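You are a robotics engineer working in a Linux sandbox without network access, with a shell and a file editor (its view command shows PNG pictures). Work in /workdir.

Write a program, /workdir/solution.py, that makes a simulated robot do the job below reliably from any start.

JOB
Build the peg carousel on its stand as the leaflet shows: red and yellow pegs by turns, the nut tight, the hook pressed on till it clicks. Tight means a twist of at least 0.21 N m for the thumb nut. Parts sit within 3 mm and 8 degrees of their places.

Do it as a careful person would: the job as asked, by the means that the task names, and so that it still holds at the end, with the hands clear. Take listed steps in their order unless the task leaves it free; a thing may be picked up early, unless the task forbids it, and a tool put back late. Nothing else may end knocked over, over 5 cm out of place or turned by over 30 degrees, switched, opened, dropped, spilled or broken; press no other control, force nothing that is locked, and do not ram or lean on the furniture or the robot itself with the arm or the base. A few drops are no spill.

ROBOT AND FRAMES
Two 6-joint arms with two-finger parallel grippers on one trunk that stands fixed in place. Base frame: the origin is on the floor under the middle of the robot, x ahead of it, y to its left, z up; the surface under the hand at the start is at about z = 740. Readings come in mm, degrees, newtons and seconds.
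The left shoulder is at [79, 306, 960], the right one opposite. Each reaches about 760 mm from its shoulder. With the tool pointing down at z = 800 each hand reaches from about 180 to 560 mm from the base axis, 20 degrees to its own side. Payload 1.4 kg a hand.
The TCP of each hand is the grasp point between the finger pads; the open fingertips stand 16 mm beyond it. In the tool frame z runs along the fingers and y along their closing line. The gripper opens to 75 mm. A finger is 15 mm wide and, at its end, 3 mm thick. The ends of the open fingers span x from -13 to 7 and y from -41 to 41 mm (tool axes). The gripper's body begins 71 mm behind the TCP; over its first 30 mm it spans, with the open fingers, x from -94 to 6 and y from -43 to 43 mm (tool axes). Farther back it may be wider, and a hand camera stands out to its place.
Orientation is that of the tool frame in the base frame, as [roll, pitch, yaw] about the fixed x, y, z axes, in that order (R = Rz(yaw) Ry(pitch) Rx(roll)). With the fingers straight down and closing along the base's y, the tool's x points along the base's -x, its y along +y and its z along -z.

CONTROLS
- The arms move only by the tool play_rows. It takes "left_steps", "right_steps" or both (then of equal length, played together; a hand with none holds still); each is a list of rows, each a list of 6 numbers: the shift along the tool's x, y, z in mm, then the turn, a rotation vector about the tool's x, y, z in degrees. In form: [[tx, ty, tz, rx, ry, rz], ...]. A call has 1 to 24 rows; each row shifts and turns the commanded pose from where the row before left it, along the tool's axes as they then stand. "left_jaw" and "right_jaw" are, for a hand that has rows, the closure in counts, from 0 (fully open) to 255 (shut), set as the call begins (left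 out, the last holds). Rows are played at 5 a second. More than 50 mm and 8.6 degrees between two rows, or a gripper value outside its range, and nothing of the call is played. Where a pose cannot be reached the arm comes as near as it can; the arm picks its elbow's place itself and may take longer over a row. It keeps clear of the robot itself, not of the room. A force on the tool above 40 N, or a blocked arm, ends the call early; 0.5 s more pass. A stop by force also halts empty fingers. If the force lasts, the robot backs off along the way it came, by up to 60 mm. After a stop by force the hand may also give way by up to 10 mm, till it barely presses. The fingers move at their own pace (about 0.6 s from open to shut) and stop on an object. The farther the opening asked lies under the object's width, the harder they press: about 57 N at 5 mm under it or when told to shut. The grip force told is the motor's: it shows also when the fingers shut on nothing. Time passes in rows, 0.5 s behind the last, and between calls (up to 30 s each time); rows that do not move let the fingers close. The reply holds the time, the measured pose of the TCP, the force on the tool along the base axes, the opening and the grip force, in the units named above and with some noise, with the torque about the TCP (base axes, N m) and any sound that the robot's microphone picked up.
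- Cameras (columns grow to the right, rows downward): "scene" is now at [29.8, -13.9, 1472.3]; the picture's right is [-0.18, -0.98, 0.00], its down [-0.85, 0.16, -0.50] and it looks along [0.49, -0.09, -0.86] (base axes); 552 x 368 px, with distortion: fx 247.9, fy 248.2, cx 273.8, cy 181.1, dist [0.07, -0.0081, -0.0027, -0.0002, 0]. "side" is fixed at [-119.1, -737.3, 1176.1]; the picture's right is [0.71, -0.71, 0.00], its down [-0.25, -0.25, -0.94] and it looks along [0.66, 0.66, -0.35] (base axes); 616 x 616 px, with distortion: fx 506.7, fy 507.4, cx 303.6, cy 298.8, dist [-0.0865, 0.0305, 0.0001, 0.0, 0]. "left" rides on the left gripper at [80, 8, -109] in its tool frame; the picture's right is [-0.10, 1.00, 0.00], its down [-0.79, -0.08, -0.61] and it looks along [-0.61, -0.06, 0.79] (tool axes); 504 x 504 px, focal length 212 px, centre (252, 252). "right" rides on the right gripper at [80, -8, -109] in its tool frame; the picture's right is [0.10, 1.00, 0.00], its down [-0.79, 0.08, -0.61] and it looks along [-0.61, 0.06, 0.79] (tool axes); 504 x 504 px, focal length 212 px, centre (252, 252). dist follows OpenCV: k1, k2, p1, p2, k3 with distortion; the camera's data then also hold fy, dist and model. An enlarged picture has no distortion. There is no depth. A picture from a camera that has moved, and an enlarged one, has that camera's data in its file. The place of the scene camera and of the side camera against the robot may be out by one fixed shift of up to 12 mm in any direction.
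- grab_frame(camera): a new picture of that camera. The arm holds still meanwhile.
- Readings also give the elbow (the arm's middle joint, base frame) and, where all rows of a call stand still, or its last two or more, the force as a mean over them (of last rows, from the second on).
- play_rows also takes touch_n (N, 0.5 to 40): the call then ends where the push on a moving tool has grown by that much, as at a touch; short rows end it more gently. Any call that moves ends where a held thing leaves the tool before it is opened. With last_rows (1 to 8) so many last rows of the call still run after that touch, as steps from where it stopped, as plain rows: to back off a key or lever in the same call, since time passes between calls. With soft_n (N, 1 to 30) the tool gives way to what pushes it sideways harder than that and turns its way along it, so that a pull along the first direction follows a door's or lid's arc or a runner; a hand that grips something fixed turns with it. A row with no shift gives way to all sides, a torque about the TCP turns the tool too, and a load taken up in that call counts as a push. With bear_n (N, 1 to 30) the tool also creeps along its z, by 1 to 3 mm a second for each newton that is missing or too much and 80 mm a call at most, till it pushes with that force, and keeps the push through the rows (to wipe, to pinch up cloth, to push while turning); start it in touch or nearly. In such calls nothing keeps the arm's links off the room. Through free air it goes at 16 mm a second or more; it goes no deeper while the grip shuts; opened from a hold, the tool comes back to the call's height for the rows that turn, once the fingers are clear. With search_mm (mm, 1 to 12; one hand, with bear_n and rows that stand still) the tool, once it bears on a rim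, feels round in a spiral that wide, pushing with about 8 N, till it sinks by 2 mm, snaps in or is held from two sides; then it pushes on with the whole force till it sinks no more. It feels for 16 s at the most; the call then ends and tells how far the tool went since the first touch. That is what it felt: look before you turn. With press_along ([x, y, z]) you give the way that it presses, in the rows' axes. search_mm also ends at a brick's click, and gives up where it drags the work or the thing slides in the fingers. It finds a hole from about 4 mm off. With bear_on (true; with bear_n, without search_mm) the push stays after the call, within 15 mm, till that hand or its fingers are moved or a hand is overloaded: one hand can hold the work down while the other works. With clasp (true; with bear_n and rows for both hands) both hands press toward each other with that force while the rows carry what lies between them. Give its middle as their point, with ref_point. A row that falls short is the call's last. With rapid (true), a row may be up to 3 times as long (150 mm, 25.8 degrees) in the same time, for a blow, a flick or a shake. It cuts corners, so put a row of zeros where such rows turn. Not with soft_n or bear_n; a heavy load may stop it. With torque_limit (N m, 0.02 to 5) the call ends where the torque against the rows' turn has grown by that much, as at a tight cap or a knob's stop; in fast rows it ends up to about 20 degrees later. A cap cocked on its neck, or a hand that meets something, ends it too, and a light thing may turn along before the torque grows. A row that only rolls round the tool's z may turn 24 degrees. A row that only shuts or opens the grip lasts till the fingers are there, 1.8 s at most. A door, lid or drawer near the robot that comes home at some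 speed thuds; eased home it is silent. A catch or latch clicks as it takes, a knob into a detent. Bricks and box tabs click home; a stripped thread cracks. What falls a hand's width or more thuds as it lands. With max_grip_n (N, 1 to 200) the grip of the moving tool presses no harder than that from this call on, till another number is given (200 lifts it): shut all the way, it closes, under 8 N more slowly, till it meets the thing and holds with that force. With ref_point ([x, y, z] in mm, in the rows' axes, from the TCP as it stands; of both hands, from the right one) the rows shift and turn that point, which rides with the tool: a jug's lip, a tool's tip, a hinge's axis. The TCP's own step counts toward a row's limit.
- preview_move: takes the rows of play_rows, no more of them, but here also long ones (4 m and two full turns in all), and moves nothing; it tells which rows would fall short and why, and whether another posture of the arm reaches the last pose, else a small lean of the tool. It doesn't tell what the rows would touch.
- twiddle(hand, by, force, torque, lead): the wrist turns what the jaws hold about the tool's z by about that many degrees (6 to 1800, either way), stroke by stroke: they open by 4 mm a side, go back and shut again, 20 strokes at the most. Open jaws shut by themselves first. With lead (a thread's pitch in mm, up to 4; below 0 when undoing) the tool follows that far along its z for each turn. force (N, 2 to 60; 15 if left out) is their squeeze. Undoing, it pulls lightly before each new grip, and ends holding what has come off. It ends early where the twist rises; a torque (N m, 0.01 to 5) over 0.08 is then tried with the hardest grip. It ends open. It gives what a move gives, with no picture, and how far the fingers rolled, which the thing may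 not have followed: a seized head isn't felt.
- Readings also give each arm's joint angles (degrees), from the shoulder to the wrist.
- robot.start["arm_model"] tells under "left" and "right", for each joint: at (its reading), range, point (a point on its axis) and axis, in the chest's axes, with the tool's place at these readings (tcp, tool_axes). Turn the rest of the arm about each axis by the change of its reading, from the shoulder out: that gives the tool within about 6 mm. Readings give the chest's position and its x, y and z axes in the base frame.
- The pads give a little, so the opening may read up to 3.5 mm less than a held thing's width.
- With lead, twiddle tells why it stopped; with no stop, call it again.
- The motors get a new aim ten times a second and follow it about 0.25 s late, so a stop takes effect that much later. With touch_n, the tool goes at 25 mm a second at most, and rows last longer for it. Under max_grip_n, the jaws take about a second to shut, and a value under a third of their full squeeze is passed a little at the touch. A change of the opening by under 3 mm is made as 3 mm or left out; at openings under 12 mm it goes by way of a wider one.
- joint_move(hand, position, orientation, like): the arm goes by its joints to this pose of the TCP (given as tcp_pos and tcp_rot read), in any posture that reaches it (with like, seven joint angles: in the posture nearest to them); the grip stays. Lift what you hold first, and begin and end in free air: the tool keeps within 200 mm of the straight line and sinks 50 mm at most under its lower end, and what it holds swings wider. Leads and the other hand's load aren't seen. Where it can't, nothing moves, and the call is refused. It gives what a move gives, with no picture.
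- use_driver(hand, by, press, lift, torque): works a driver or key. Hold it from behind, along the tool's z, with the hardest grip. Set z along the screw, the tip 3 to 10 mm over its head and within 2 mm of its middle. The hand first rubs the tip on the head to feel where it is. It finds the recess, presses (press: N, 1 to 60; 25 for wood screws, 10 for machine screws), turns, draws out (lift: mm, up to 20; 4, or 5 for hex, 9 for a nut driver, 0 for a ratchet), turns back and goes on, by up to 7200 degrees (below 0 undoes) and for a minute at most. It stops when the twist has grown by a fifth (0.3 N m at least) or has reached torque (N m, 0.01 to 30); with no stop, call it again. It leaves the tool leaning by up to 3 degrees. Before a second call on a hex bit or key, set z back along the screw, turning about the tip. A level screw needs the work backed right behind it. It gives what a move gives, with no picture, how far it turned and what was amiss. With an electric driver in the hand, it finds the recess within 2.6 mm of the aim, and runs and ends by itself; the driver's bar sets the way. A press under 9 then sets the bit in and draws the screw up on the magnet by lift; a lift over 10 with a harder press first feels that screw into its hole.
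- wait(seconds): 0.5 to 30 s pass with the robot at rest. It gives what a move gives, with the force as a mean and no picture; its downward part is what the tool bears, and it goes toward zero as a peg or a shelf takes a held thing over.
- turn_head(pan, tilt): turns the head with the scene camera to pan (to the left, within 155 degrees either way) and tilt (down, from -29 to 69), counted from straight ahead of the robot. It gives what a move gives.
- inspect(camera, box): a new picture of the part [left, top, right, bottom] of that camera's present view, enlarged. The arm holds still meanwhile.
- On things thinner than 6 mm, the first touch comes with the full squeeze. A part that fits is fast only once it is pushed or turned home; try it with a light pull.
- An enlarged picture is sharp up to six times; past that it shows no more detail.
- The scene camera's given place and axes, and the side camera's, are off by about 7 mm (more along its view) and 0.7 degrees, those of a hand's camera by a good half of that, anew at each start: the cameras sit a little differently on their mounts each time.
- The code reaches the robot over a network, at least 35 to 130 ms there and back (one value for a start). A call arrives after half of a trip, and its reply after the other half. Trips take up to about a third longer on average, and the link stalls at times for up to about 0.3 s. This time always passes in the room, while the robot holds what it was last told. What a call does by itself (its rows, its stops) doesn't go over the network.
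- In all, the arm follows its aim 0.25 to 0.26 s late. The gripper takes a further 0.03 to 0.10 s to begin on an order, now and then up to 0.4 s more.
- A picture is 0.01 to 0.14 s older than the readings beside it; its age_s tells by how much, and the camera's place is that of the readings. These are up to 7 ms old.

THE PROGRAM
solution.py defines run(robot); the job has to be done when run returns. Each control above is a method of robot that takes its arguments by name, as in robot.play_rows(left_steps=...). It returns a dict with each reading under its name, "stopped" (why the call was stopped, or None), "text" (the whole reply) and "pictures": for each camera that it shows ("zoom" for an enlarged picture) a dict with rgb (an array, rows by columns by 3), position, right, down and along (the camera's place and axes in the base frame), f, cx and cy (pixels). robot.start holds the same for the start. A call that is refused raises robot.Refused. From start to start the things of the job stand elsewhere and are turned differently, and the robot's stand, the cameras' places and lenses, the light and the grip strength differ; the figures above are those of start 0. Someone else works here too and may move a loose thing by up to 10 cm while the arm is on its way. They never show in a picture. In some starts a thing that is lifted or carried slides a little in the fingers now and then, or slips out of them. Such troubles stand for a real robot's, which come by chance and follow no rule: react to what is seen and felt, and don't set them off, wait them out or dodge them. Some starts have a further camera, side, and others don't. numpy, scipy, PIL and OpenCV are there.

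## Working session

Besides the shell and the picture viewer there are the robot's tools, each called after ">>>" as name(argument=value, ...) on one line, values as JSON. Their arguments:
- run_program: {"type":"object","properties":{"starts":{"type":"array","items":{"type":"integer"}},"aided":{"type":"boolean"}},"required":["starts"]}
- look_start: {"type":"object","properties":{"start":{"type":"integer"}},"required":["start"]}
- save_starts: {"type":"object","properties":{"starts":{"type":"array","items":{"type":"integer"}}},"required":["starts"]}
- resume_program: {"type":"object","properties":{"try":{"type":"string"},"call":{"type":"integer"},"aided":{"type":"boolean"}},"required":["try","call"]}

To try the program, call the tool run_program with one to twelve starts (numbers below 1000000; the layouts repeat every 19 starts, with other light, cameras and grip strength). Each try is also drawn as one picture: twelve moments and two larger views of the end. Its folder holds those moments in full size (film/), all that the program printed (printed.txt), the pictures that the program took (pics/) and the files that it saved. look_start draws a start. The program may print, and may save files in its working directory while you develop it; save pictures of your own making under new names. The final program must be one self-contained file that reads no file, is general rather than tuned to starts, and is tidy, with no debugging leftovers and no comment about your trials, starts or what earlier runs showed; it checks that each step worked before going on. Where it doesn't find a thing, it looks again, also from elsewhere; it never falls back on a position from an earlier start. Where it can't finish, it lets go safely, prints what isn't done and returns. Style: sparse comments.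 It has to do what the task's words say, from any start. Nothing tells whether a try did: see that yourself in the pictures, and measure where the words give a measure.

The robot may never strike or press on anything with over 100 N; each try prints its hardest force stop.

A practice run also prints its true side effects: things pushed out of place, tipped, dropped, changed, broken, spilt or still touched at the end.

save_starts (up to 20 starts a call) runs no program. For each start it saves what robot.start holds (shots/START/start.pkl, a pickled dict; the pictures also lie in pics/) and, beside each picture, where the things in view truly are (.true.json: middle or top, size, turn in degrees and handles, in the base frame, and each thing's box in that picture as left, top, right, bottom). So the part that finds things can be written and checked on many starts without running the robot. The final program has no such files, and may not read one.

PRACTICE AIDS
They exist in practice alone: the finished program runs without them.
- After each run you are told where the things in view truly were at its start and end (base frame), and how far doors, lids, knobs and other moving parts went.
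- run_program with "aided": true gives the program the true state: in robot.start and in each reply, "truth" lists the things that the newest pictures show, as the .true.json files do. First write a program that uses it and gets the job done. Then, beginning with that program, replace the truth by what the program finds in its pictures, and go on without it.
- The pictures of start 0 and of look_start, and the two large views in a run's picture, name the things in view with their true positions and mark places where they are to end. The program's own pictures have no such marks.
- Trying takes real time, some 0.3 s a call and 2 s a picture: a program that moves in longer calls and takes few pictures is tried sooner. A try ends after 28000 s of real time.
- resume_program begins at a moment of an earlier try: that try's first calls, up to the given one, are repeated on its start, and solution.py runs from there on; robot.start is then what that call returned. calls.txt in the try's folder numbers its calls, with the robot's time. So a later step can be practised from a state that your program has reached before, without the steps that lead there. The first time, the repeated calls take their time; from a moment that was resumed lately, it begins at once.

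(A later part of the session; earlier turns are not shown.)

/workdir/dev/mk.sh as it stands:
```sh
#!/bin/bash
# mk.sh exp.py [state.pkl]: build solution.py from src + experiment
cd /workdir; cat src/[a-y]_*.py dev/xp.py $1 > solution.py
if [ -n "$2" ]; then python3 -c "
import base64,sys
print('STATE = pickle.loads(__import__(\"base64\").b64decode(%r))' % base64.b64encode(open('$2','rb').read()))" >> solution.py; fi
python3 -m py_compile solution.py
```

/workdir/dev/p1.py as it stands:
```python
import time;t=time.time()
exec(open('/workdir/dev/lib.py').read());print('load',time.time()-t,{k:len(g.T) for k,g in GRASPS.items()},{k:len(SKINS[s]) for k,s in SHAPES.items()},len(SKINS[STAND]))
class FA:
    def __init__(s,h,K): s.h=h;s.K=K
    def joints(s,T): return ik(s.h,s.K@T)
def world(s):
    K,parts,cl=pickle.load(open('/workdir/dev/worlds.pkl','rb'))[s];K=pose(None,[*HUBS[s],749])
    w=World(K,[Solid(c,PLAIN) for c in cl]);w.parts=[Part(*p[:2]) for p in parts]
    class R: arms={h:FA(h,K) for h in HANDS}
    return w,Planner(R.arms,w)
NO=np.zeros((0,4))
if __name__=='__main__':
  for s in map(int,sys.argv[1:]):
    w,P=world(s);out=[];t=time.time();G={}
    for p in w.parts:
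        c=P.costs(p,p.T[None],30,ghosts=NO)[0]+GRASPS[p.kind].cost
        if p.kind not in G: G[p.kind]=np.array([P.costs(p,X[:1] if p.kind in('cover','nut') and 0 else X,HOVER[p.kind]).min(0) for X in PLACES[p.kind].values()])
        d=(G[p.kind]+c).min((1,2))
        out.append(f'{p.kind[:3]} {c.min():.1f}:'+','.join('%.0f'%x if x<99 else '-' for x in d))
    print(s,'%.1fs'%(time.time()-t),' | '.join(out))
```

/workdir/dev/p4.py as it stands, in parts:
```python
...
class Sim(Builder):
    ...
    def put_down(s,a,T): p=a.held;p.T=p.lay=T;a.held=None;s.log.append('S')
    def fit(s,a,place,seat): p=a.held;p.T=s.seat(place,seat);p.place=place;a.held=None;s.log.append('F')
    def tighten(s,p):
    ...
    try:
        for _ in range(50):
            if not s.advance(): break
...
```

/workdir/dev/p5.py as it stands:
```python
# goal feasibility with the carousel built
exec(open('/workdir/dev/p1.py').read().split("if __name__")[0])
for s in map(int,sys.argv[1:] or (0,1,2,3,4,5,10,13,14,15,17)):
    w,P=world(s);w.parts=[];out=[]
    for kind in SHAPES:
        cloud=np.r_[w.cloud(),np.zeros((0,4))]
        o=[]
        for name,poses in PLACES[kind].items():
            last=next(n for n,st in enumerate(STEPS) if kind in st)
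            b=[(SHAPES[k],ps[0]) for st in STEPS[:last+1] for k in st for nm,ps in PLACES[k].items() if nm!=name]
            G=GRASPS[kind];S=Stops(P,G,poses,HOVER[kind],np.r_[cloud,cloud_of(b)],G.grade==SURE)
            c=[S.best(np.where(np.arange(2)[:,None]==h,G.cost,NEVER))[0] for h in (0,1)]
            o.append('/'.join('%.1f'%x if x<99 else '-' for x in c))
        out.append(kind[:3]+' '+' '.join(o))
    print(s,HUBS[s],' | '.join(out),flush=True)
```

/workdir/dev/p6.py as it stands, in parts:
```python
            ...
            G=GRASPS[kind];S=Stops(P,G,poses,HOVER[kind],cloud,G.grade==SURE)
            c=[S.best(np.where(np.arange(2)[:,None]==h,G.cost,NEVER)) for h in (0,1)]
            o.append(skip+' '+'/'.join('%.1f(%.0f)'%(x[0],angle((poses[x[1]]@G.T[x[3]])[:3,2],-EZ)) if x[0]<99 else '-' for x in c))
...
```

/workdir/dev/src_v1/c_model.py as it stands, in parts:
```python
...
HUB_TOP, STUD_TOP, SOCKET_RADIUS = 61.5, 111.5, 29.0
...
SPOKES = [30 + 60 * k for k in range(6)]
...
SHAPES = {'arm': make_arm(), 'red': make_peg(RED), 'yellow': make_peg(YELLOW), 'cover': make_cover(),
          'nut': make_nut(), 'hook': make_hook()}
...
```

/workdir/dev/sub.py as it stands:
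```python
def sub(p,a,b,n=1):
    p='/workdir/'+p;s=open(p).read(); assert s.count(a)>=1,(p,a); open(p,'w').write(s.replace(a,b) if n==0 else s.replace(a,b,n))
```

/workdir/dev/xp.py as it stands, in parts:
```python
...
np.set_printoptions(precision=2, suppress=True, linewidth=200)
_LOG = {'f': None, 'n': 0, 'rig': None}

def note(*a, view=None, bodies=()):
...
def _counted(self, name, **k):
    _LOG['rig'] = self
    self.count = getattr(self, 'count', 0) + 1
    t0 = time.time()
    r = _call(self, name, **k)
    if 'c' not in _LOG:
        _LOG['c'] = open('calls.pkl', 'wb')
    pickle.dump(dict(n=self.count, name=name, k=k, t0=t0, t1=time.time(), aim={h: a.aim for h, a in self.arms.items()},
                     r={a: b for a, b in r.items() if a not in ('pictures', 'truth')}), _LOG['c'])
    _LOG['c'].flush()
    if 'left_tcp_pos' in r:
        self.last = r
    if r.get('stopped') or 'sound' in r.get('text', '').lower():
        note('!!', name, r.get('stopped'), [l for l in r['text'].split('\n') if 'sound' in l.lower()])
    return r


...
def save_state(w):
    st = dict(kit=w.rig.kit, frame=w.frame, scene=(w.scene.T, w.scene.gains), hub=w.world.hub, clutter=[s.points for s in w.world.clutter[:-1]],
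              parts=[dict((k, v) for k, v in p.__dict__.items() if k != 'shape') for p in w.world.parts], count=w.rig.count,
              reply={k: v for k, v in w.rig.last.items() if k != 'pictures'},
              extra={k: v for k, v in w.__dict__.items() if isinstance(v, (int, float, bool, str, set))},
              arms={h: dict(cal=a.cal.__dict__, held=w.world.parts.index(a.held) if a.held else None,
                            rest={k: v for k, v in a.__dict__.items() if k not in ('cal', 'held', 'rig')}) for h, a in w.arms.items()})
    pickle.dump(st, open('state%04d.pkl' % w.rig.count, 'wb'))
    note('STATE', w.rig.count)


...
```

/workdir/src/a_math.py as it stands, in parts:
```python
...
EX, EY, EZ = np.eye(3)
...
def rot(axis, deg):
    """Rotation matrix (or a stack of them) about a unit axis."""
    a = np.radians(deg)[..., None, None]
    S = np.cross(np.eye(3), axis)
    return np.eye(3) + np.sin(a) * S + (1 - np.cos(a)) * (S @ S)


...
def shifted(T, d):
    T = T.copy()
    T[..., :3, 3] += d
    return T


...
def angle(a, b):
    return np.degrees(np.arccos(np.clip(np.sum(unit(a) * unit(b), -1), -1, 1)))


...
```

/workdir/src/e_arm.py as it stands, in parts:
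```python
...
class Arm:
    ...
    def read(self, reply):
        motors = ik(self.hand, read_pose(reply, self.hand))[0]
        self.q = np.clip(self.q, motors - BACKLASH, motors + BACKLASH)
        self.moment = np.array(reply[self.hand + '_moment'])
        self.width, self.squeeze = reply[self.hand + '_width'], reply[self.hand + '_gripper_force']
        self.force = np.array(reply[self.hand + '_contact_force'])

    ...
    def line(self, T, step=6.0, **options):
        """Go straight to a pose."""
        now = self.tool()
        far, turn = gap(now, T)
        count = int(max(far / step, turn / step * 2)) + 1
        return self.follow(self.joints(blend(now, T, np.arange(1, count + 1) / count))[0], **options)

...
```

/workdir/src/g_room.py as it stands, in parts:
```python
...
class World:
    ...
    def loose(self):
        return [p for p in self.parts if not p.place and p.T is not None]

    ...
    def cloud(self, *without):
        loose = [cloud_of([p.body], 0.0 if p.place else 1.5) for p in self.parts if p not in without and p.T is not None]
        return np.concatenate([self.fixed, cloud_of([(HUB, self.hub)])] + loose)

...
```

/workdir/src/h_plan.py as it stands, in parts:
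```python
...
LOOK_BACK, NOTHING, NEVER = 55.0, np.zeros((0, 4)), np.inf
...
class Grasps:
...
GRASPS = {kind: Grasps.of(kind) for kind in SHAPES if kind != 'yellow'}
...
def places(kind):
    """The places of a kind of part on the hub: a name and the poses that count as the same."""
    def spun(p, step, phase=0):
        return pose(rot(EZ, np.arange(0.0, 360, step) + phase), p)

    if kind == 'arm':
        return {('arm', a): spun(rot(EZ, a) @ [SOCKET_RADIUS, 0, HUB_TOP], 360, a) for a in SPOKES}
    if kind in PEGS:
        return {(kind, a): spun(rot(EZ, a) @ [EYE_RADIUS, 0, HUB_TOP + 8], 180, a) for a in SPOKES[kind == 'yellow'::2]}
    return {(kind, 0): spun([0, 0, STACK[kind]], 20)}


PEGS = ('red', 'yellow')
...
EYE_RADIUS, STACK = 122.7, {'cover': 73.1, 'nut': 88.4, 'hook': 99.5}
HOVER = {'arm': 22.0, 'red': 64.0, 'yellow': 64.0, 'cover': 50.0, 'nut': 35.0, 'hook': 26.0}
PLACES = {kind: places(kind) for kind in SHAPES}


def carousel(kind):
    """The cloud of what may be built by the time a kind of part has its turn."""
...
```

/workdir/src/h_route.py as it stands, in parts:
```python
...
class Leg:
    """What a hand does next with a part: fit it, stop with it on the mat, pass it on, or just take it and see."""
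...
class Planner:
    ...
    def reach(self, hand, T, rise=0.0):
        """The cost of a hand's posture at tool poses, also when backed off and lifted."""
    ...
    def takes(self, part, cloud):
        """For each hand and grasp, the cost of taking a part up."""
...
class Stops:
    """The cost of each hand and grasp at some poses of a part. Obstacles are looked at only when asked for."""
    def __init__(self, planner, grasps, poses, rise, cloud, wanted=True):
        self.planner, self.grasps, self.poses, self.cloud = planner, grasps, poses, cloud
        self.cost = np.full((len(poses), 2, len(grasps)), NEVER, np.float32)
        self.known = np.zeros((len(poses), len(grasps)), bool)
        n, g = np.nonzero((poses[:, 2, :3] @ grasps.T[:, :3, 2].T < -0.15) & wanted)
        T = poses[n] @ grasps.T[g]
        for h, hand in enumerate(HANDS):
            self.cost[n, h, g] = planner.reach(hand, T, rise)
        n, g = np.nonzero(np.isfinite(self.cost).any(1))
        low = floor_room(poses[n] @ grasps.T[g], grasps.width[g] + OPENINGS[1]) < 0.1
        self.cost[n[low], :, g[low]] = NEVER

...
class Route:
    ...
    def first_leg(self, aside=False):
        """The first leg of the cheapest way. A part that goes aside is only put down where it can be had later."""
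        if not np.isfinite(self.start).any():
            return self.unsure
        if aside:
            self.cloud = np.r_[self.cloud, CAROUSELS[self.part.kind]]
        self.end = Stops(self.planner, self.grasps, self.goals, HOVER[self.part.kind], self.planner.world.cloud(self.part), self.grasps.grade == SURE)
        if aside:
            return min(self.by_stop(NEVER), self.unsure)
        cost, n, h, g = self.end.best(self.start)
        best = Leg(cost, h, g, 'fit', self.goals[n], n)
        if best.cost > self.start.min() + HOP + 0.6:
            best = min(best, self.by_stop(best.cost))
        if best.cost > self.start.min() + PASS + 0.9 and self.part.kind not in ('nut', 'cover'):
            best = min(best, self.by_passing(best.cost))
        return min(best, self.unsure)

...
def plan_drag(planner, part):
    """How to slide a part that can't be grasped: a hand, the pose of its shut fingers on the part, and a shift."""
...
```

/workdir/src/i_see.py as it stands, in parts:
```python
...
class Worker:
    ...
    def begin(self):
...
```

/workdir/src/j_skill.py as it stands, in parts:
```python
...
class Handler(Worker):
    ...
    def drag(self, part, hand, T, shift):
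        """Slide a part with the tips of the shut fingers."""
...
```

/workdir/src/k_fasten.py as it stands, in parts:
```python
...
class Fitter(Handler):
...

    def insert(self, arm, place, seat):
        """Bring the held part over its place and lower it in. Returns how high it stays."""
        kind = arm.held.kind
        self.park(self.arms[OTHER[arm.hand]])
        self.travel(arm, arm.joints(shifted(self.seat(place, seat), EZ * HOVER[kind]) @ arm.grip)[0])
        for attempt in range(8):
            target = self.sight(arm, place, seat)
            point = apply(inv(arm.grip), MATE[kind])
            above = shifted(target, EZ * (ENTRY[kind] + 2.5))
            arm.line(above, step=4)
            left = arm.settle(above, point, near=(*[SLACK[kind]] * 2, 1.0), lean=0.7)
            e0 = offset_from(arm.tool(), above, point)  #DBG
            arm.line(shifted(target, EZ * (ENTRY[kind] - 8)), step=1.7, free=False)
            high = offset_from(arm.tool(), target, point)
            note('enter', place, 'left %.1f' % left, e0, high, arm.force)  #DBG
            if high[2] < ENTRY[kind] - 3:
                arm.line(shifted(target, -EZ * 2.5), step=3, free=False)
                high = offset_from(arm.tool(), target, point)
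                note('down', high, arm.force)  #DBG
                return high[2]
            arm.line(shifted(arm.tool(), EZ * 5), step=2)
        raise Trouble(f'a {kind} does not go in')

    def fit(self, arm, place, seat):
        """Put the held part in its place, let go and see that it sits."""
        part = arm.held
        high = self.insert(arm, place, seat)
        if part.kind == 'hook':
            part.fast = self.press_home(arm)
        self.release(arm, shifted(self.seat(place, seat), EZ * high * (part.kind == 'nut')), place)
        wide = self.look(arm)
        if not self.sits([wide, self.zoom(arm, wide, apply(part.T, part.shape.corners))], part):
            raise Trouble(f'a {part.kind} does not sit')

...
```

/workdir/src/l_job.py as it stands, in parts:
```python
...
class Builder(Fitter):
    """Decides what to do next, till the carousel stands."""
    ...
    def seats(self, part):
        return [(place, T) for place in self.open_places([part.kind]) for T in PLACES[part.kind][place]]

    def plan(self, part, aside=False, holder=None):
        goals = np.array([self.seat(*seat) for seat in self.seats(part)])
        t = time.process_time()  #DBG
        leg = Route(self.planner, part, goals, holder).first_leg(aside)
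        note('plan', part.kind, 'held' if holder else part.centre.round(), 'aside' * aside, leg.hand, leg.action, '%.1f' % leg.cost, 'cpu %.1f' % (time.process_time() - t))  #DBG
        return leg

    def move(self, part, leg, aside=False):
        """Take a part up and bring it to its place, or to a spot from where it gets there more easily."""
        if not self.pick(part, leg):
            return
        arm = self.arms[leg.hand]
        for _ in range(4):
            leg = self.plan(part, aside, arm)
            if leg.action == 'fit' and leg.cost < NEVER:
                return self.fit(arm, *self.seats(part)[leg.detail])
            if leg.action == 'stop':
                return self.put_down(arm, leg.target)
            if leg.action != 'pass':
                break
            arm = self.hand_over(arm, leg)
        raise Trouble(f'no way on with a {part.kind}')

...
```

```bash
cd /workdir; cat > /tmp/ed.py <<'EOF'
exec(open('/workdir/dev/sub.py').read())
sub('src/h_plan.py',"""        return {(kind, a): spun(rot(EZ, a) @ [EYE_RADIUS, 0, HUB_TOP + 8], 180, a) for a in SPOKES[kind == 'yellow'::2]}""",
"""        return {(kind, a): spun(rot(EZ, a) @ [EYE_RADIUS, 0, HUB_TOP + 8], 180, a) for a in SPOKES[kind == 'yellow'::2]}""")
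sub('src/h_plan.py',"PLACES = {kind: places(kind) for kind in SHAPES}\n","""PLACES = {kind: places(kind) for kind in SHAPES}
# A peg may slide the last bit into its eye by itself.
DROPS = {kind: (0.0, 5.0, 11.0) if kind in PEGS else (0.0,) for kind in SHAPES}
""")
sub('dev/p5.py',"G=GRASPS[kind];S=Stops(P,G,poses,HOVER[kind],","G=GRASPS[kind];poses=np.concatenate([shifted(poses,d*EZ) for d in DROPS[kind]]);S=Stops(P,G,poses,HOVER[kind]-poses[:,2,3:]+poses[0,2,3],")
sub('dev/p5.py',"for kind in SHAPES:","for kind in PEGS:")
sub('dev/p5.py',"'%.1f'%x if x<99 else '-' for x in c","'%.1f(%d,%.0f)'%(x[0],x[1]//2,angle((poses[x[1]]@G.T[x[3]])[:3,2],-EZ)) if x[0]<99 else '-' for x in c")
sub('dev/p5.py',"G.cost,NEVER))[0] for","G.cost,NEVER)) for")
sub('src/h_route.py',"""            self.cost[n, h, g] = planner.reach(hand, T, rise)""","""            self.cost[n, h, g] = planner.reach(hand, T, np.broadcast_to(rise, (len(poses), 1))[n])""")
EOF
python3 /tmp/ed.py; timeout 550 python3 dev/p5.py
```

```text
load 4.552759647369385 {'arm': 9994, 'red': 1969, 'cover': 2565, 'nut': 4992, 'hook': 4932, 'yellow': 1969} {'arm': 586, 'red': 464, 'yellow': 464, 'cover': 978, 'nut': 247, 'hook': 739} 5303
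0 (560, -100) red 0.6(2,75)/- 0.1(0,30)/0.2(0,30) -/0.1(2,30) | yel 0.3(2,45)/0.3(2,52) 0.3(2,45)/0.1(0,15) -/0.5(2,68)
1 (510, -100) red 0.4(2,60)/- 0.1(0,23)/0.2(0,15) -/0.1(2,23) | yel 0.2(2,30)/0.3(2,45) 0.2(2,45)/0.0(0,15) -/0.4(2,52)
2 (560, 0) red 0.5(2,68)/- 0.1(0,23)/0.2(2,30) 0.5(2,68)/0.2(2,30) | yel 0.2(2,30)/0.5(2,68) 0.2(2,30)/0.1(0,23) -/0.5(2,68)
3 (510, 0) red 0.4(2,52)/- 0.1(0,15)/0.1(2,30) 0.4(2,60)/0.1(2,23) | yel 0.1(2,23)/0.4(2,60) 0.1(2,30)/0.1(0,15) -/0.4(2,52)
4 (510, 50) red 0.3(2,52)/- 0.0(0,15)/0.2(2,30) 0.3(2,52)/0.2(2,45) | yel 0.1(2,23)/0.6(2,75) 0.1(2,23)/0.1(0,23) -/0.4(2,60)
5 (460, 200) red 0.3(2,30)/- 0.0(2,7)/0.3(2,52) 0.1(2,23)/0.3(2,38) | yel 0.1(2,15)/- 0.1(2,7)/0.2(0,30) -/0.4(2,60)
10 (510, -50) red 0.4(2,60)/- 0.1(0,23)/0.1(2,23) 0.6(2,75)/0.1(2,23) | yel 0.1(2,30)/0.4(2,45) 0.2(2,30)/0.0(0,15) -/0.3(2,52)
13 (510, 100) red 0.4(2,52)/- 0.0(0,15)/0.2(2,45) 0.3(2,45)/0.2(2,38) | yel 0.1(2,23)/- 0.1(2,23)/0.1(0,23) -/0.4(2,60)
14 (560, -50) red 0.5(2,68)/- 0.1(0,23)/0.1(2,30) 0.9(2,75)/0.2(2,30) | yel 0.2(2,38)/0.5(2,52) 0.2(2,38)/0.1(0,23) -/0.5(2,68)
15 (510, 150) red 0.4(2,52)/- 0.0(0,15)/0.3(2,52) 0.2(2,30)/0.3(2,45) | yel 0.1(2,23)/- 0.1(2,15)/0.1(0,30) -/0.5(2,68)
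17 (410, 250) red 0.2(2,23)/- 0.1(2,0)/0.4(2,60) 0.1(2,15)/0.3(0,45) | yel 0.0(2,15)/- 0.1(2,0)/0.4(2,52) 0.3(2,30)/0.4(2,60)
```

```bash
cd /workdir; cat > /tmp/ed.py <<'EOF'
exec(open('/workdir/dev/sub.py').read())
sub('src/h_route.py',"""        self.end = Stops(self.planner, self.grasps, self.goals, HOVER[self.part.kind], self.planner.world.cloud(self.part), self.grasps.grade == SURE)
""","""        drops = np.tile(DROPS[part.kind], len(self.goals))[:, None]
        goals = shifted(np.repeat(self.goals, len(DROPS[part.kind]), 0), drops * EZ)
        self.end = Stops(self.planner, self.grasps, goals, HOVER[part.kind] - drops, self.planner.world.cloud(part), self.grasps.grade == SURE)
        self.end.cost += drops[..., None] / 25
""")
sub('src/h_route.py',"""        if aside:
            self.cloud = np.r_[self.cloud, CAROUSELS[self.part.kind]]
""","""        part = self.part
        if aside:
            self.cloud = np.r_[self.cloud, CAROUSELS[part.kind]]
""")
sub('src/h_route.py',"best = Leg(cost, h, g, 'fit', self.goals[n], n)","best = Leg(cost, h, g, 'fit', n // len(DROPS[part.kind]), drops[n, 0])")
sub('src/h_route.py',"and self.part.kind not in ('nut', 'cover')","and part.kind not in ('nut', 'cover')")
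sub('src/l_job.py',"self.fit(arm, *self.seats(part)[leg.detail])","self.fit(arm, *self.seats(part)[leg.target], leg.detail)")
sub('src/k_fasten.py',"def fit(self, arm, place, seat):","def fit(self, arm, place, seat, drop):")
sub('src/k_fasten.py',"high = self.insert(arm, place, seat)","high = self.insert(arm, place, seat, drop)")
sub('src/k_fasten.py',"def insert(self, arm, place, seat):","def insert(self, arm, place, seat, drop):")
sub('src/k_fasten.py',"arm.line(shifted(target, -EZ * 2.5), step=3, free=False)","arm.line(shifted(target, EZ * (drop if kind in PEGS else -2.5)), step=3, free=False)")
sub('dev/p4.py',"def fit(s,a,place,seat):","def fit(s,a,place,seat,drop):")
sub('dev/p4.py',"s.log.append('F')","s.log.append('F%d'%(place[1]//30) if p.kind in PEGS else 'F')")
sub('dev/p4.py',"range(50)","range(34)")
EOF
python3 /tmp/ed.py; export OMP_NUM_THREADS=1 OPENBLAS_NUM_THREADS=1; (nohup python3 dev/p4.py 0 2 4 6 8 10 12 14 16 18 > /tmp/p4a.txt 2>&1 &) ; (nohup python3 dev/p4.py 1 3 5 7 9 11 13 15 17 > /tmp/p4b.txt 2>&1 &); sleep 240; cat /tmp/p4?.txt
```

```text
load 4.369112968444824 {'arm': 9994, 'red': 1969, 'cover': 2565, 'nut': 4992, 'hook': 4932, 'yellow': 1969} {'arm': 586, 'red': 464, 'yellow': 464, 'cover': 978, 'nut': 247, 'hook': 739} 5303
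0 51s  |nutR4.6S |armL2.2S |armR0.3F |armR0.5F |armL2.9S |armR1.2F |armL1.4F |armR3.8F |armL5.2?S |armR1.4F |covR1.8F |nutR1.1F |hooR1.1F |redR0.7F5 |yelR0.2F7 |yelR2.0F3 |redR1.0F9 |yelR2.6F11 |redR3.3S |redL1.5F1
2 43s  |armL0.9F |armL2.3S |armR0.5F |armL1.0F |armL2.6F |armL4.0S |armR0.9F |armL4.9?S |armR4.0F |covR1.2F |nutR2.0F |hooR3.5PF |yelR0.2F7 |redR0.7F5 |redR1.0F9 |redL1.8F1 |yelR2.6S |yelL0.9F3 |yelR1.8F11
4 47s  |nutR4.8S |armL0.2F |armL0.7F |armL0.9F |armL3.0S |armL1.2F |armL1.7F |armL4.8?S |armL1.3F |covR0.7F |nutL0.9F |hooR4.2PF |yelR0.3F7 |yelL0.8F3 |redR0.5F9 |redL1.3F5 |redR2.9S |redL1.0F1 |yelR2.6F11
6 36s  |armL0.3F |armL1.0F |armL0.7F |armL2.1F |armL4.8?S |armL1.2F |armL5.4PF |covR0.9F |nutR2.0F |hooR2.8PF |yelR0.3F7 |yelL0.8F3 |yelR3.2F11 |redR0.6F9 |redR1.5F5 |redL1.0F1
load 4.400239944458008 {'arm': 9994, 'red': 1969, 'cover': 2565, 'nut': 4992, 'hook': 4932, 'yellow': 1969} {'arm': 586, 'red': 464, 'yellow': 464, 'cover': 978, 'nut': 247, 'hook': 739} 5303
1 51s  |armR0.3F |armR0.6F |armL2.3S |armR0.4F |armL1.3F |armL3.8PF |armL5.5?S |armR1.0F |covR0.9F |nutR1.0F |hooR3.0PF |yelR0.1F7 |redR0.3F5 |redR0.6F9 |redR3.0S |redL1.3F1 |yelR1.5F3 |yelR2.8F11
3 43s  |armL0.3F |armL0.7F |armL1.4F |armL1.1F |armL4.9?S |armR0.6F |armL5.6?S |armR1.2F |covR0.8F |nutR1.1F |hooR3.6PF |redR0.7F5 |redR0.5F9 |yelR0.2F7 |redL1.1F1 |yelR2.3S |yelL0.5F3 |yelR2.8S |yelR1.1F11
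5 46s  |armL0.1F |armL0.2F |armL0.2F |armL0.3F |armL0.5F |armL4.0S |armL1.4F |covR1.0F |nutL0.9F |hooL4.5S |hooL0.8F |yelL0.6F7 |yelL0.3F3 |yelR1.7F11 |redL0.1F5 |redR1.0F9 |redR3.2S |redL1.0F1
7 39s  |redR1.9S |armL0.2F |armL0.6F |armL0.6F |armL1.8F |armL5.0?S |armL1.5F |armL5.0?S |armL1.2F |covR0.8F |nutR2.4F |hooR3.2PF |yelR0.1F7 |redL0.1F5 |yelL0.8F3 |yelR3.0S |yelR1.6F11 |redR0.5F9 |redR2.6S |redL1.0F1
9 1s  |hooR6.0 TROUBLE no way on with a hook
11 46s  |redR1.9S |armL0.2F |armL0.6F |armL0.6F |armL1.8F |armL2.8S |armR0.7F |armL2.1F |covR0.9F |nutR1.8F |hooR3.2PF |yelR0.1F7 |redR0.7F9 |redR0.7F5 |yelL1.2F3 |redR2.6S |redL1.0F1 |DRAGyellow |yelR5.0PPF11
```

```bash
cd /workdir; cat > /tmp/ed.py <<'EOF'
exec(open('/workdir/dev/sub.py').read())
sub('dev/xp.py',"    note('STATE', w.rig.count)\n","    note('STATE', w.rig.count, 'real %.0f' % (time.time() - _T0))\n    if time.time() - _T0 > LIMIT:\n        raise TimeoutError\n")
sub('dev/xp.py',"_LOG = {","_T0, LIMIT = time.time(), 9999\n_LOG = {")
sub('dev/xp.py',"""    if r.get('stopped') or 'sound' in r.get('text', '').lower():
        note('!!', name, r.get('stopped'), [l for l in r['text'].split('\\n') if 'sound' in l.lower()])""",
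"""    odd = [l for l in r.get('text', '').split('\\n') if any(x in l.lower() for x in ('sound', 'click', 'thud', 'short', 'crack', 'hear'))]
    if r.get('stopped') or odd:
        note('!!', name, r.get('stopped'), odd)""")
EOF
python3 /tmp/ed.py
cat > dev/exp12.py <<'EOF'


def run(robot):
    global LIMIT
    LIMIT = 500
    try:
        w = Builder(robot)
        w.begin()
        stuck = [p for p in w.world.loose() if w.planner.takes(p, w.world.cloud(*w.world.parts)).min() == NEVER]
        for part in stuck:
            for _ in range(2):
                save_state(w)
                way = plan_drag(w.planner, part)
                if way:
                    w.drag(part, *way)
                if w.planner.takes(part, w.world.cloud(part)).min() < NEVER: break
        if not stuck:
            hook = [p for p in w.world.loose() if p.kind == 'hook'][0]
            for _ in range(4):
                save_state(w)
                if not hook.place:
                    w.move(hook, w.plan(hook))
            save_state(w)
    except Exception:
        note(traceback.format_exc())
EOF
dev/mk.sh dev/exp12.py; cat /tmp/p4?.txt | grep -E '^(8|10|12|13|14|15|16|17|18) '
```

```text
(no output)
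```

>>> run_program(starts=[0,2,3,11,12,15,17])

```text
start 0: the program ran to its end; ended at 126 s after 78 calls; force stops 0; side effects: none; picture: runs/021_start0/film.png
truly, at the start (base frame, mm): carousel arm middle [470.0, 165.0, 755.0], turned 10.0 degrees; carousel arm middle [483.0, 28.0, 755.0], turned -145.0 degrees; carousel arm middle [469.0, 256.0, 755.0], turned -5.0 degrees; carousel arm middle [563.0, 166.0, 763.0], turned -90.0 degrees; carousel arm middle [645.0, 45.0, 755.0], turned 10.0 degrees; carousel arm middle [703.0, 194.0, 759.0], turned 171.0 degrees; hub cover middle [656.0, -406.0, 757.0], turned 117.0 degrees; red hanging peg middle [484.0, -290.0, 786.0], turned 47.0 degrees; red hanging peg middle [505.0, -370.0, 787.0], turned -90.0 degrees; red hanging peg middle [538.0, -471.0, 781.0], turned 113.0 degrees; yellow hanging peg middle [435.0, -320.0, 787.0], turned -90.0 degrees; yellow hanging peg middle [415.0, -414.0, 786.0], turned -43.0 degrees; yellow hanging peg middle [433.0, -481.0, 781.0], turned -95.0 degrees; thumb nut middle [618.0, -190.0, 754.0], turned 139.0 degrees; swivel hook middle [580.0, -300.0, 789.0], turned -90.0 degrees; carousel hub middle [560.0, -100.0, 828.0], turned -90.0 degrees
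truly, at the end (base frame, mm): carousel arm middle [470.0, 165.0, 755.0], turned 10.0 degrees; carousel arm middle [483.0, 28.0, 755.0], turned -145.0 degrees; carousel arm middle [469.0, 256.0, 755.0], turned -5.0 degrees; carousel arm middle [563.0, 166.0, 763.0], turned -90.0 degrees; carousel arm middle [645.0, 45.0, 755.0], turned 10.0 degrees; carousel arm middle [702.0, 194.0, 759.0], turned 171.0 degrees; hub cover middle [656.0, -406.0, 757.0], turned 117.0 degrees; red hanging peg middle [484.0, -290.0, 786.0], turned 52.0 degrees; red hanging peg middle [505.0, -370.0, 787.0], turned -90.0 degrees; red hanging peg middle [538.0, -471.0, 781.0], turned 113.0 degrees; yellow hanging peg middle [435.0, -320.0, 787.0], turned -90.0 degrees; yellow hanging peg middle [411.0, -419.0, 757.0], turned -87.0 degrees; yellow hanging peg middle [433.0, -481.0, 781.0], turned -95.0 degrees; thumb nut middle [618.0, -190.0, 754.0], turned 139.0 degrees; swivel hook middle [560.0, -100.0, 891.0], turned 10.0 degrees; carousel hub middle [560.0, -100.0, 828.0], turned -90.0 degrees

start 2: the program ran to its end; ended at 180 s after 121 calls; force stops 0; side effects: pc hook is still touched; picture: runs/021_start2/film.png
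truly, at the start (base frame, mm): carousel arm middle [461.0, 113.0, 755.0], turned -87.0 degrees; carousel arm middle [463.0, 330.0, 758.0], turned 87.0 degrees; carousel arm middle [538.0, 262.0, 763.0], turned -79.0 degrees; carousel arm middle [660.0, 295.0, 763.0], turned 142.0 degrees; carousel arm middle [564.0, 146.0, 755.0], turned 162.0 degrees; carousel arm middle [652.0, 150.0, 755.0], turned -92.0 degrees; hub cover middle [623.0, -317.0, 757.0], turned 103.0 degrees; red hanging peg middle [478.0, -190.0, 781.0], turned -134.0 degrees; red hanging peg middle [505.0, -270.0, 787.0], turned -90.0 degrees; red hanging peg middle [532.0, -389.0, 781.0], turned -82.0 degrees; yellow hanging peg middle [408.0, -196.0, 781.0], turned 49.0 degrees; yellow hanging peg middle [462.0, -277.0, 781.0], turned -4.0 degrees; yellow hanging peg middle [413.0, -359.0, 781.0], turned -4.0 degrees; thumb nut middle [625.0, -170.0, 754.0], turned -170.0 degrees; swivel hook middle [557.0, -222.0, 757.0], turned -175.0 degrees; carousel hub middle [560.0, 0.0, 828.0], turned -90.0 degrees
truly, at the end (base frame, mm): carousel arm middle [461.0, 113.0, 755.0], turned -87.0 degrees; carousel arm middle [464.0, 330.0, 758.0], turned 86.0 degrees; carousel arm middle [538.0, 262.0, 763.0], turned -79.0 degrees; carousel arm middle [660.0, 295.0, 763.0], turned 142.0 degrees; carousel arm middle [564.0, 146.0, 755.0], turned 162.0 degrees; carousel arm middle [652.0, 150.0, 755.0], turned -92.0 degrees; hub cover middle [623.0, -317.0, 757.0], turned 103.0 degrees; red hanging peg middle [478.0, -190.0, 781.0], turned -134.0 degrees; red hanging peg middle [505.0, -270.0, 787.0], turned -90.0 degrees; red hanging peg middle [532.0, -389.0, 781.0], turned -82.0 degrees; yellow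 hanging peg middle [408.0, -196.0, 781.0], turned 49.0 degrees; yellow hanging peg middle [462.0, -277.0, 781.0], turned -4.0 degrees; yellow hanging peg middle [413.0, -359.0, 781.0], turned -4.0 degrees; thumb nut middle [625.0, -170.0, 754.0], turned -170.0 degrees; swivel hook middle [560.0, -2.0, 905.0], turned -171.0 degrees; carousel hub middle [560.0, 0.0, 828.0], turned -90.0 degrees

start 3: the program ran to its end; ended at 162 s after 96 calls; force stops 0; side effects: none; picture: runs/021_start3/film.png
truly, at the start (base frame, mm): carousel arm middle [376.0, 141.0, 755.0], turned -179.0 degrees; carousel arm middle [539.0, 372.0, 755.0], turned 1.0 degrees; carousel arm middle [467.0, 266.0, 763.0], turned -90.0 degrees; carousel arm middle [674.0, 322.0, 750.0], turned 112.0 degrees; carousel arm middle [381.0, 278.0, 763.0], turned 151.0 degrees; carousel arm middle [597.0, 145.0, 755.0], turned -137.0 degrees; hub cover middle [648.0, -304.0, 757.0], turned -160.0 degrees; red hanging peg middle [436.0, -168.0, 781.0], turned -150.0 degrees; red hanging peg middle [499.0, -279.0, 781.0], turned 83.0 degrees; red hanging peg middle [502.0, -360.0, 781.0], turned 97.0 degrees; yellow hanging peg middle [368.0, -191.0, 787.0], turned 101.0 degrees; yellow hanging peg middle [385.0, -270.0, 787.0], turned -90.0 degrees; yellow hanging peg middle [387.0, -367.0, 781.0], turned 171.0 degrees; thumb nut middle [552.0, -213.0, 754.0], turned 174.0 degrees; swivel hook middle [519.0, -135.0, 756.0], turned -33.0 degrees
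truly, at the end (base frame, mm): carousel arm middle [376.0, 141.0, 755.0], turned -179.0 degrees; carousel arm middle [539.0, 372.0, 755.0], turned 1.0 degrees; carousel arm middle [467.0, 266.0, 763.0], turned -90.0 degrees; carousel arm middle [673.0, 322.0, 750.0], turned 112.0 degrees; carousel arm middle [381.0, 278.0, 763.0], turned 151.0 degrees; carousel arm middle [597.0, 145.0, 755.0], turned -137.0 degrees; hub cover middle [648.0, -304.0, 757.0], turned -160.0 degrees; red hanging peg middle [436.0, -168.0, 781.0], turned -150.0 degrees; red hanging peg middle [499.0, -279.0, 781.0], turned 83.0 degrees; red hanging peg middle [502.0, -360.0, 781.0], turned 97.0 degrees; yellow hanging peg middle [368.0, -192.0, 787.0], turned 99.0 degrees; yellow hanging peg middle [385.0, -270.0, 787.0], turned -90.0 degrees; yellow hanging peg middle [387.0, -367.0, 781.0], turned 171.0 degrees; thumb nut middle [552.0, -213.0, 754.0], turned 174.0 degrees; swivel hook middle [510.0, 0.0, 891.0], turned -30.0 degrees; carousel hub middle [510.0, 0.0, 828.0], turned -90.0 degrees

start 11: the program ran to its end; ended at 123 s after 73 calls; force stops 0; side effects: none; picture: runs/021_start11/film.png
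truly, at the start (base frame, mm): carousel arm middle [464.0, 186.0, 755.0], turned -161.0 degrees; carousel arm middle [421.0, 316.0, 763.0], turned -90.0 degrees; carousel arm middle [467.0, 316.0, 763.0], turned -90.0 degrees; carousel arm middle [513.0, 316.0, 763.0], turned -90.0 degrees; carousel arm middle [612.0, 165.0, 755.0], turned -10.0 degrees; carousel arm middle [641.0, 322.0, 750.0], turned -179.0 degrees; hub cover middle [640.0, -265.0, 757.0], turned 86.0 degrees; red hanging peg middle [511.0, -80.0, 781.0], turned -161.0 degrees; red hanging peg middle [492.0, -233.0, 781.0], turned -106.0 degrees; red hanging peg middle [455.0, -270.0, 787.0], turned -90.0 degrees; yellow hanging peg middle [370.0, -73.0, 781.0], turned -156.0 degrees; yellow hanging peg middle [383.0, -224.0, 757.0], turned -98.0 degrees; yellow hanging peg middle [385.0, -270.0, 787.0], turned -90.0 degrees; thumb nut middle [612.0, -94.0, 754.0], turned -139.0 degrees; swivel hook middle [560.0, -173.0, 756.0], turned 75.0 degrees
truly, at the end (base frame, mm): carousel arm middle [465.0, 186.0, 755.0], turned -161.0 degrees; carousel arm middle [421.0, 316.0, 763.0], turned -90.0 degrees; carousel arm middle [467.0, 316.0, 763.0], turned -90.0 degrees; carousel arm middle [513.0, 316.0, 763.0], turned -90.0 degrees; carousel arm middle [612.0, 165.0, 755.0], turned -10.0 degrees; carousel arm middle [640.0, 322.0, 750.0], turned -179.0 degrees; hub cover middle [640.0, -265.0, 757.0], turned 86.0 degrees; red hanging peg middle [511.0, -80.0, 781.0], turned -161.0 degrees; red hanging peg middle [492.0, -233.0, 781.0], turned -106.0 degrees; red hanging peg middle [455.0, -270.0, 787.0], turned -90.0 degrees; yellow hanging peg middle [370.0, -73.0, 781.0], turned -156.0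 degrees; yellow hanging peg middle [356.0, -216.0, 758.0], turned 0.0 degrees; yellow hanging peg middle [385.0, -270.0, 787.0], turned -90.0 degrees; thumb nut middle [612.0, -94.0, 754.0], turned -139.0 degrees; swivel hook middle [560.0, -173.0, 756.0], turned 75.0 degrees; grey work board middle [490.0, 50.0, 775.0], turned -90.0 degrees

start 12: the program ran to its end; ended at 103 s after 56 calls; force stops 0; side effects: none; picture: runs/021_start12/film.png
truly, at the start (base frame, mm): carousel arm middle [425.0, 266.0, 763.0], turned -90.0 degrees; carousel arm middle [471.0, 266.0, 763.0], turned -90.0 degrees; carousel arm middle [539.0, 160.0, 755.0], turned -70.0 degrees; carousel arm middle [657.0, 119.0, 755.0], turned 133.0 degrees; carousel arm middle [588.0, 361.0, 755.0], turned 19.0 degrees; carousel arm middle [720.0, 285.0, 752.0], turned 70.0 degrees; hub cover middle [793.0, -302.0, 748.0], turned 47.0 degrees; red hanging peg middle [503.0, -170.0, 781.0], turned 170.0 degrees; red hanging peg middle [460.0, -267.0, 781.0], turned -90.0 degrees; red hanging peg middle [526.0, -363.0, 781.0], turned -175.0 degrees; yellow hanging peg middle [428.0, -155.0, 781.0], turned 104.0 degrees; yellow hanging peg middle [391.0, -277.0, 781.0], turned -111.0 degrees; yellow hanging peg middle [434.0, -368.0, 781.0], turned 99.0 degrees; thumb nut middle [595.0, -120.0, 754.0], turned -119.0 degrees; swivel hook middle [559.0, -197.0, 757.0], turned 159.0 degrees; carousel hub middle [560.0, 0.0, 828.0], turned -90.0 degrees
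truly, at the end (base frame, mm): carousel arm middle [425.0, 266.0, 763.0], turned -90.0 degrees; carousel arm middle [471.0, 266.0, 763.0], turned -90.0 degrees; carousel arm middle [539.0, 160.0, 755.0], turned -70.0 degrees; carousel arm middle [657.0, 119.0, 755.0], turned 133.0 degrees; carousel arm middle [588.0, 361.0, 755.0], turned 19.0 degrees; carousel arm middle [720.0, 285.0, 752.0], turned 70.0 degrees; hub cover middle [749.0, -301.0, 748.0], turned 45.0 degrees; red hanging peg middle [503.0, -170.0, 781.0], turned 170.0 degrees; red hanging peg middle [460.0, -267.0, 781.0], turned -90.0 degrees; red hanging peg middle [526.0, -363.0, 781.0], turned -175.0 degrees; yellow hanging peg middle [428.0, -155.0, 781.0], turned 104.0 degrees; yellow hanging peg middle [391.0, -277.0, 781.0], turned -111.0 degrees; yellow hanging peg middle [434.0, -368.0, 781.0], turned 99.0 degrees; thumb nut middle [595.0, -120.0, 754.0], turned -119.0 degrees; swivel hook middle [559.0, -197.0, 757.0], turned 159.0 degrees; mending box leaflet middle [769.0, -405.0, 558.0], turned -90.0 degrees

start 15: the program ran to its end; ended at 107 s after 53 calls; force stops 0; side effects: none; picture: runs/021_start15/film.png
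truly, at the start (base frame, mm): carousel arm middle [374.0, 311.0, 755.0], turned -178.0 degrees; carousel arm middle [378.0, 415.0, 763.0], turned -90.0 degrees; carousel arm middle [467.0, 416.0, 763.0], turned -90.0 degrees; carousel arm middle [519.0, 304.0, 755.0], turned 152.0 degrees; carousel arm middle [546.0, 448.0, 763.0], turned -80.0 degrees; carousel arm middle [632.0, 450.0, 758.0], turned 132.0 degrees; hub cover middle [743.0, -130.0, 748.0], turned 72.0 degrees; red hanging peg middle [466.0, -16.0, 781.0], turned 10.0 degrees; red hanging peg middle [506.0, -147.0, 781.0], turned 54.0 degrees; red hanging peg middle [455.0, -170.0, 787.0], turned -90.0 degrees; yellow hanging peg middle [365.0, -26.0, 781.0], turned -56.0 degrees; yellow hanging peg middle [336.0, -100.0, 781.0], turned -15.0 degrees; yellow hanging peg middle [421.0, -208.0, 781.0], turned -89.0 degrees; thumb nut middle [586.0, -68.0, 754.0], turned -124.0 degrees; swivel hook middle [560.0, 52.0, 756.0], turned 97.0 degrees
truly, at the end (base frame, mm): carousel arm middle [374.0, 311.0, 755.0], turned -178.0 degrees; carousel arm middle [378.0, 415.0, 763.0], turned -90.0 degrees; carousel arm middle [467.0, 416.0, 763.0], turned -90.0 degrees; carousel arm middle [519.0, 304.0, 755.0], turned 152.0 degrees; carousel arm middle [546.0, 448.0, 763.0], turned -80.0 degrees; carousel arm middle [633.0, 449.0, 758.0], turned 132.0 degrees; hub cover middle [743.0, -130.0, 748.0], turned 72.0 degrees; red hanging peg middle [466.0, -16.0, 781.0], turned 10.0 degrees; red hanging peg middle [506.0, -147.0, 781.0], turned 54.0 degrees; red hanging peg middle [455.0, -170.0, 787.0], turned -90.0 degrees; yellow hanging peg middle [365.0, -26.0, 781.0], turned -56.0 degrees; yellow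 hanging peg middle [336.0, -100.0, 781.0], turned -15.0 degrees; yellow hanging peg middle [421.0, -208.0, 781.0], turned -89.0 degrees; thumb nut middle [586.0, -68.0, 754.0], turned -124.0 degrees; swivel hook middle [560.0, 52.0, 756.0], turned 97.0 degrees; orange t-shirt middle [706.0, 668.0, 772.0], its own corners (two of the hem, then the upper outer ends) [[710.0, 589.0, 741.0], [702.0, 661.0, 741.0], [804.0, 717.0, 741.0], [629.0, 613.0, 741.0]], the middle of its top edge [729.0, 752.0, 745.0], 20% lying open

start 17: the program ran to its end; ended at 109 s after 58 calls; force stops 0; side effects: none; picture: runs/021_start17/film.png
truly, at the start (base frame, mm): carousel arm middle [275.0, 516.0, 763.0], turned -90.0 degrees; carousel arm middle [366.0, 388.0, 755.0], turned 32.0 degrees; carousel arm middle [367.0, 516.0, 763.0], turned -90.0 degrees; carousel arm middle [524.0, 518.0, 754.0], turned -17.0 degrees; carousel arm middle [447.0, 622.0, 755.0], turned 11.0 degrees; carousel arm middle [483.0, 413.0, 755.0], turned 106.0 degrees; hub cover middle [673.0, 0.0, 748.0], turned 19.0 degrees; red hanging peg middle [331.0, 26.0, 757.0], turned -173.0 degrees; red hanging peg middle [410.0, -49.0, 781.0], turned -59.0 degrees; red hanging peg middle [355.0, -70.0, 787.0], turned -90.0 degrees; yellow hanging peg middle [260.0, 69.0, 781.0], turned 176.0 degrees; yellow hanging peg middle [242.0, -23.0, 781.0], turned -163.0 degrees; yellow hanging peg middle [266.0, -106.0, 786.0], turned -48.0 degrees; thumb nut middle [494.0, 108.0, 754.0], turned -59.0 degrees; swivel hook middle [428.0, 145.0, 756.0], turned 112.0 degrees; carousel hub middle [410.0, 250.0, 828.0], turned -90.0 degrees
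truly, at the end (base frame, mm): carousel arm middle [275.0, 516.0, 763.0], turned -90.0 degrees; carousel arm middle [366.0, 388.0, 755.0], turned 32.0 degrees; carousel arm middle [367.0, 516.0, 763.0], turned -90.0 degrees; carousel arm middle [524.0, 518.0, 754.0], turned -17.0 degrees; carousel arm middle [447.0, 622.0, 755.0], turned 11.0 degrees; carousel arm middle [483.0, 413.0, 755.0], turned 106.0 degrees; hub cover middle [673.0, 0.0, 748.0], turned 19.0 degrees; red hanging peg middle [332.0, 42.0, 757.0], turned 82.0 degrees; red hanging peg middle [410.0, -49.0, 781.0], turned -59.0 degrees; red hanging peg middle [355.0, -70.0, 787.0], turned -90.0 degrees; yellow hanging peg middle [260.0, 69.0, 781.0], turned 176.0 degrees; yellow hanging peg middle [242.0, -23.0, 781.0], turned -163.0 degrees; yellow hanging peg middle [266.0, -106.0, 786.0], turned -49.0 degrees; thumb nut middle [494.0, 108.0, 754.0], turned -59.0 degrees; swivel hook middle [428.0, 145.0, 756.0], turned 112.0 degrees; carousel hub middle [410.0, 250.0, 828.0], turned -90.0 degrees
```

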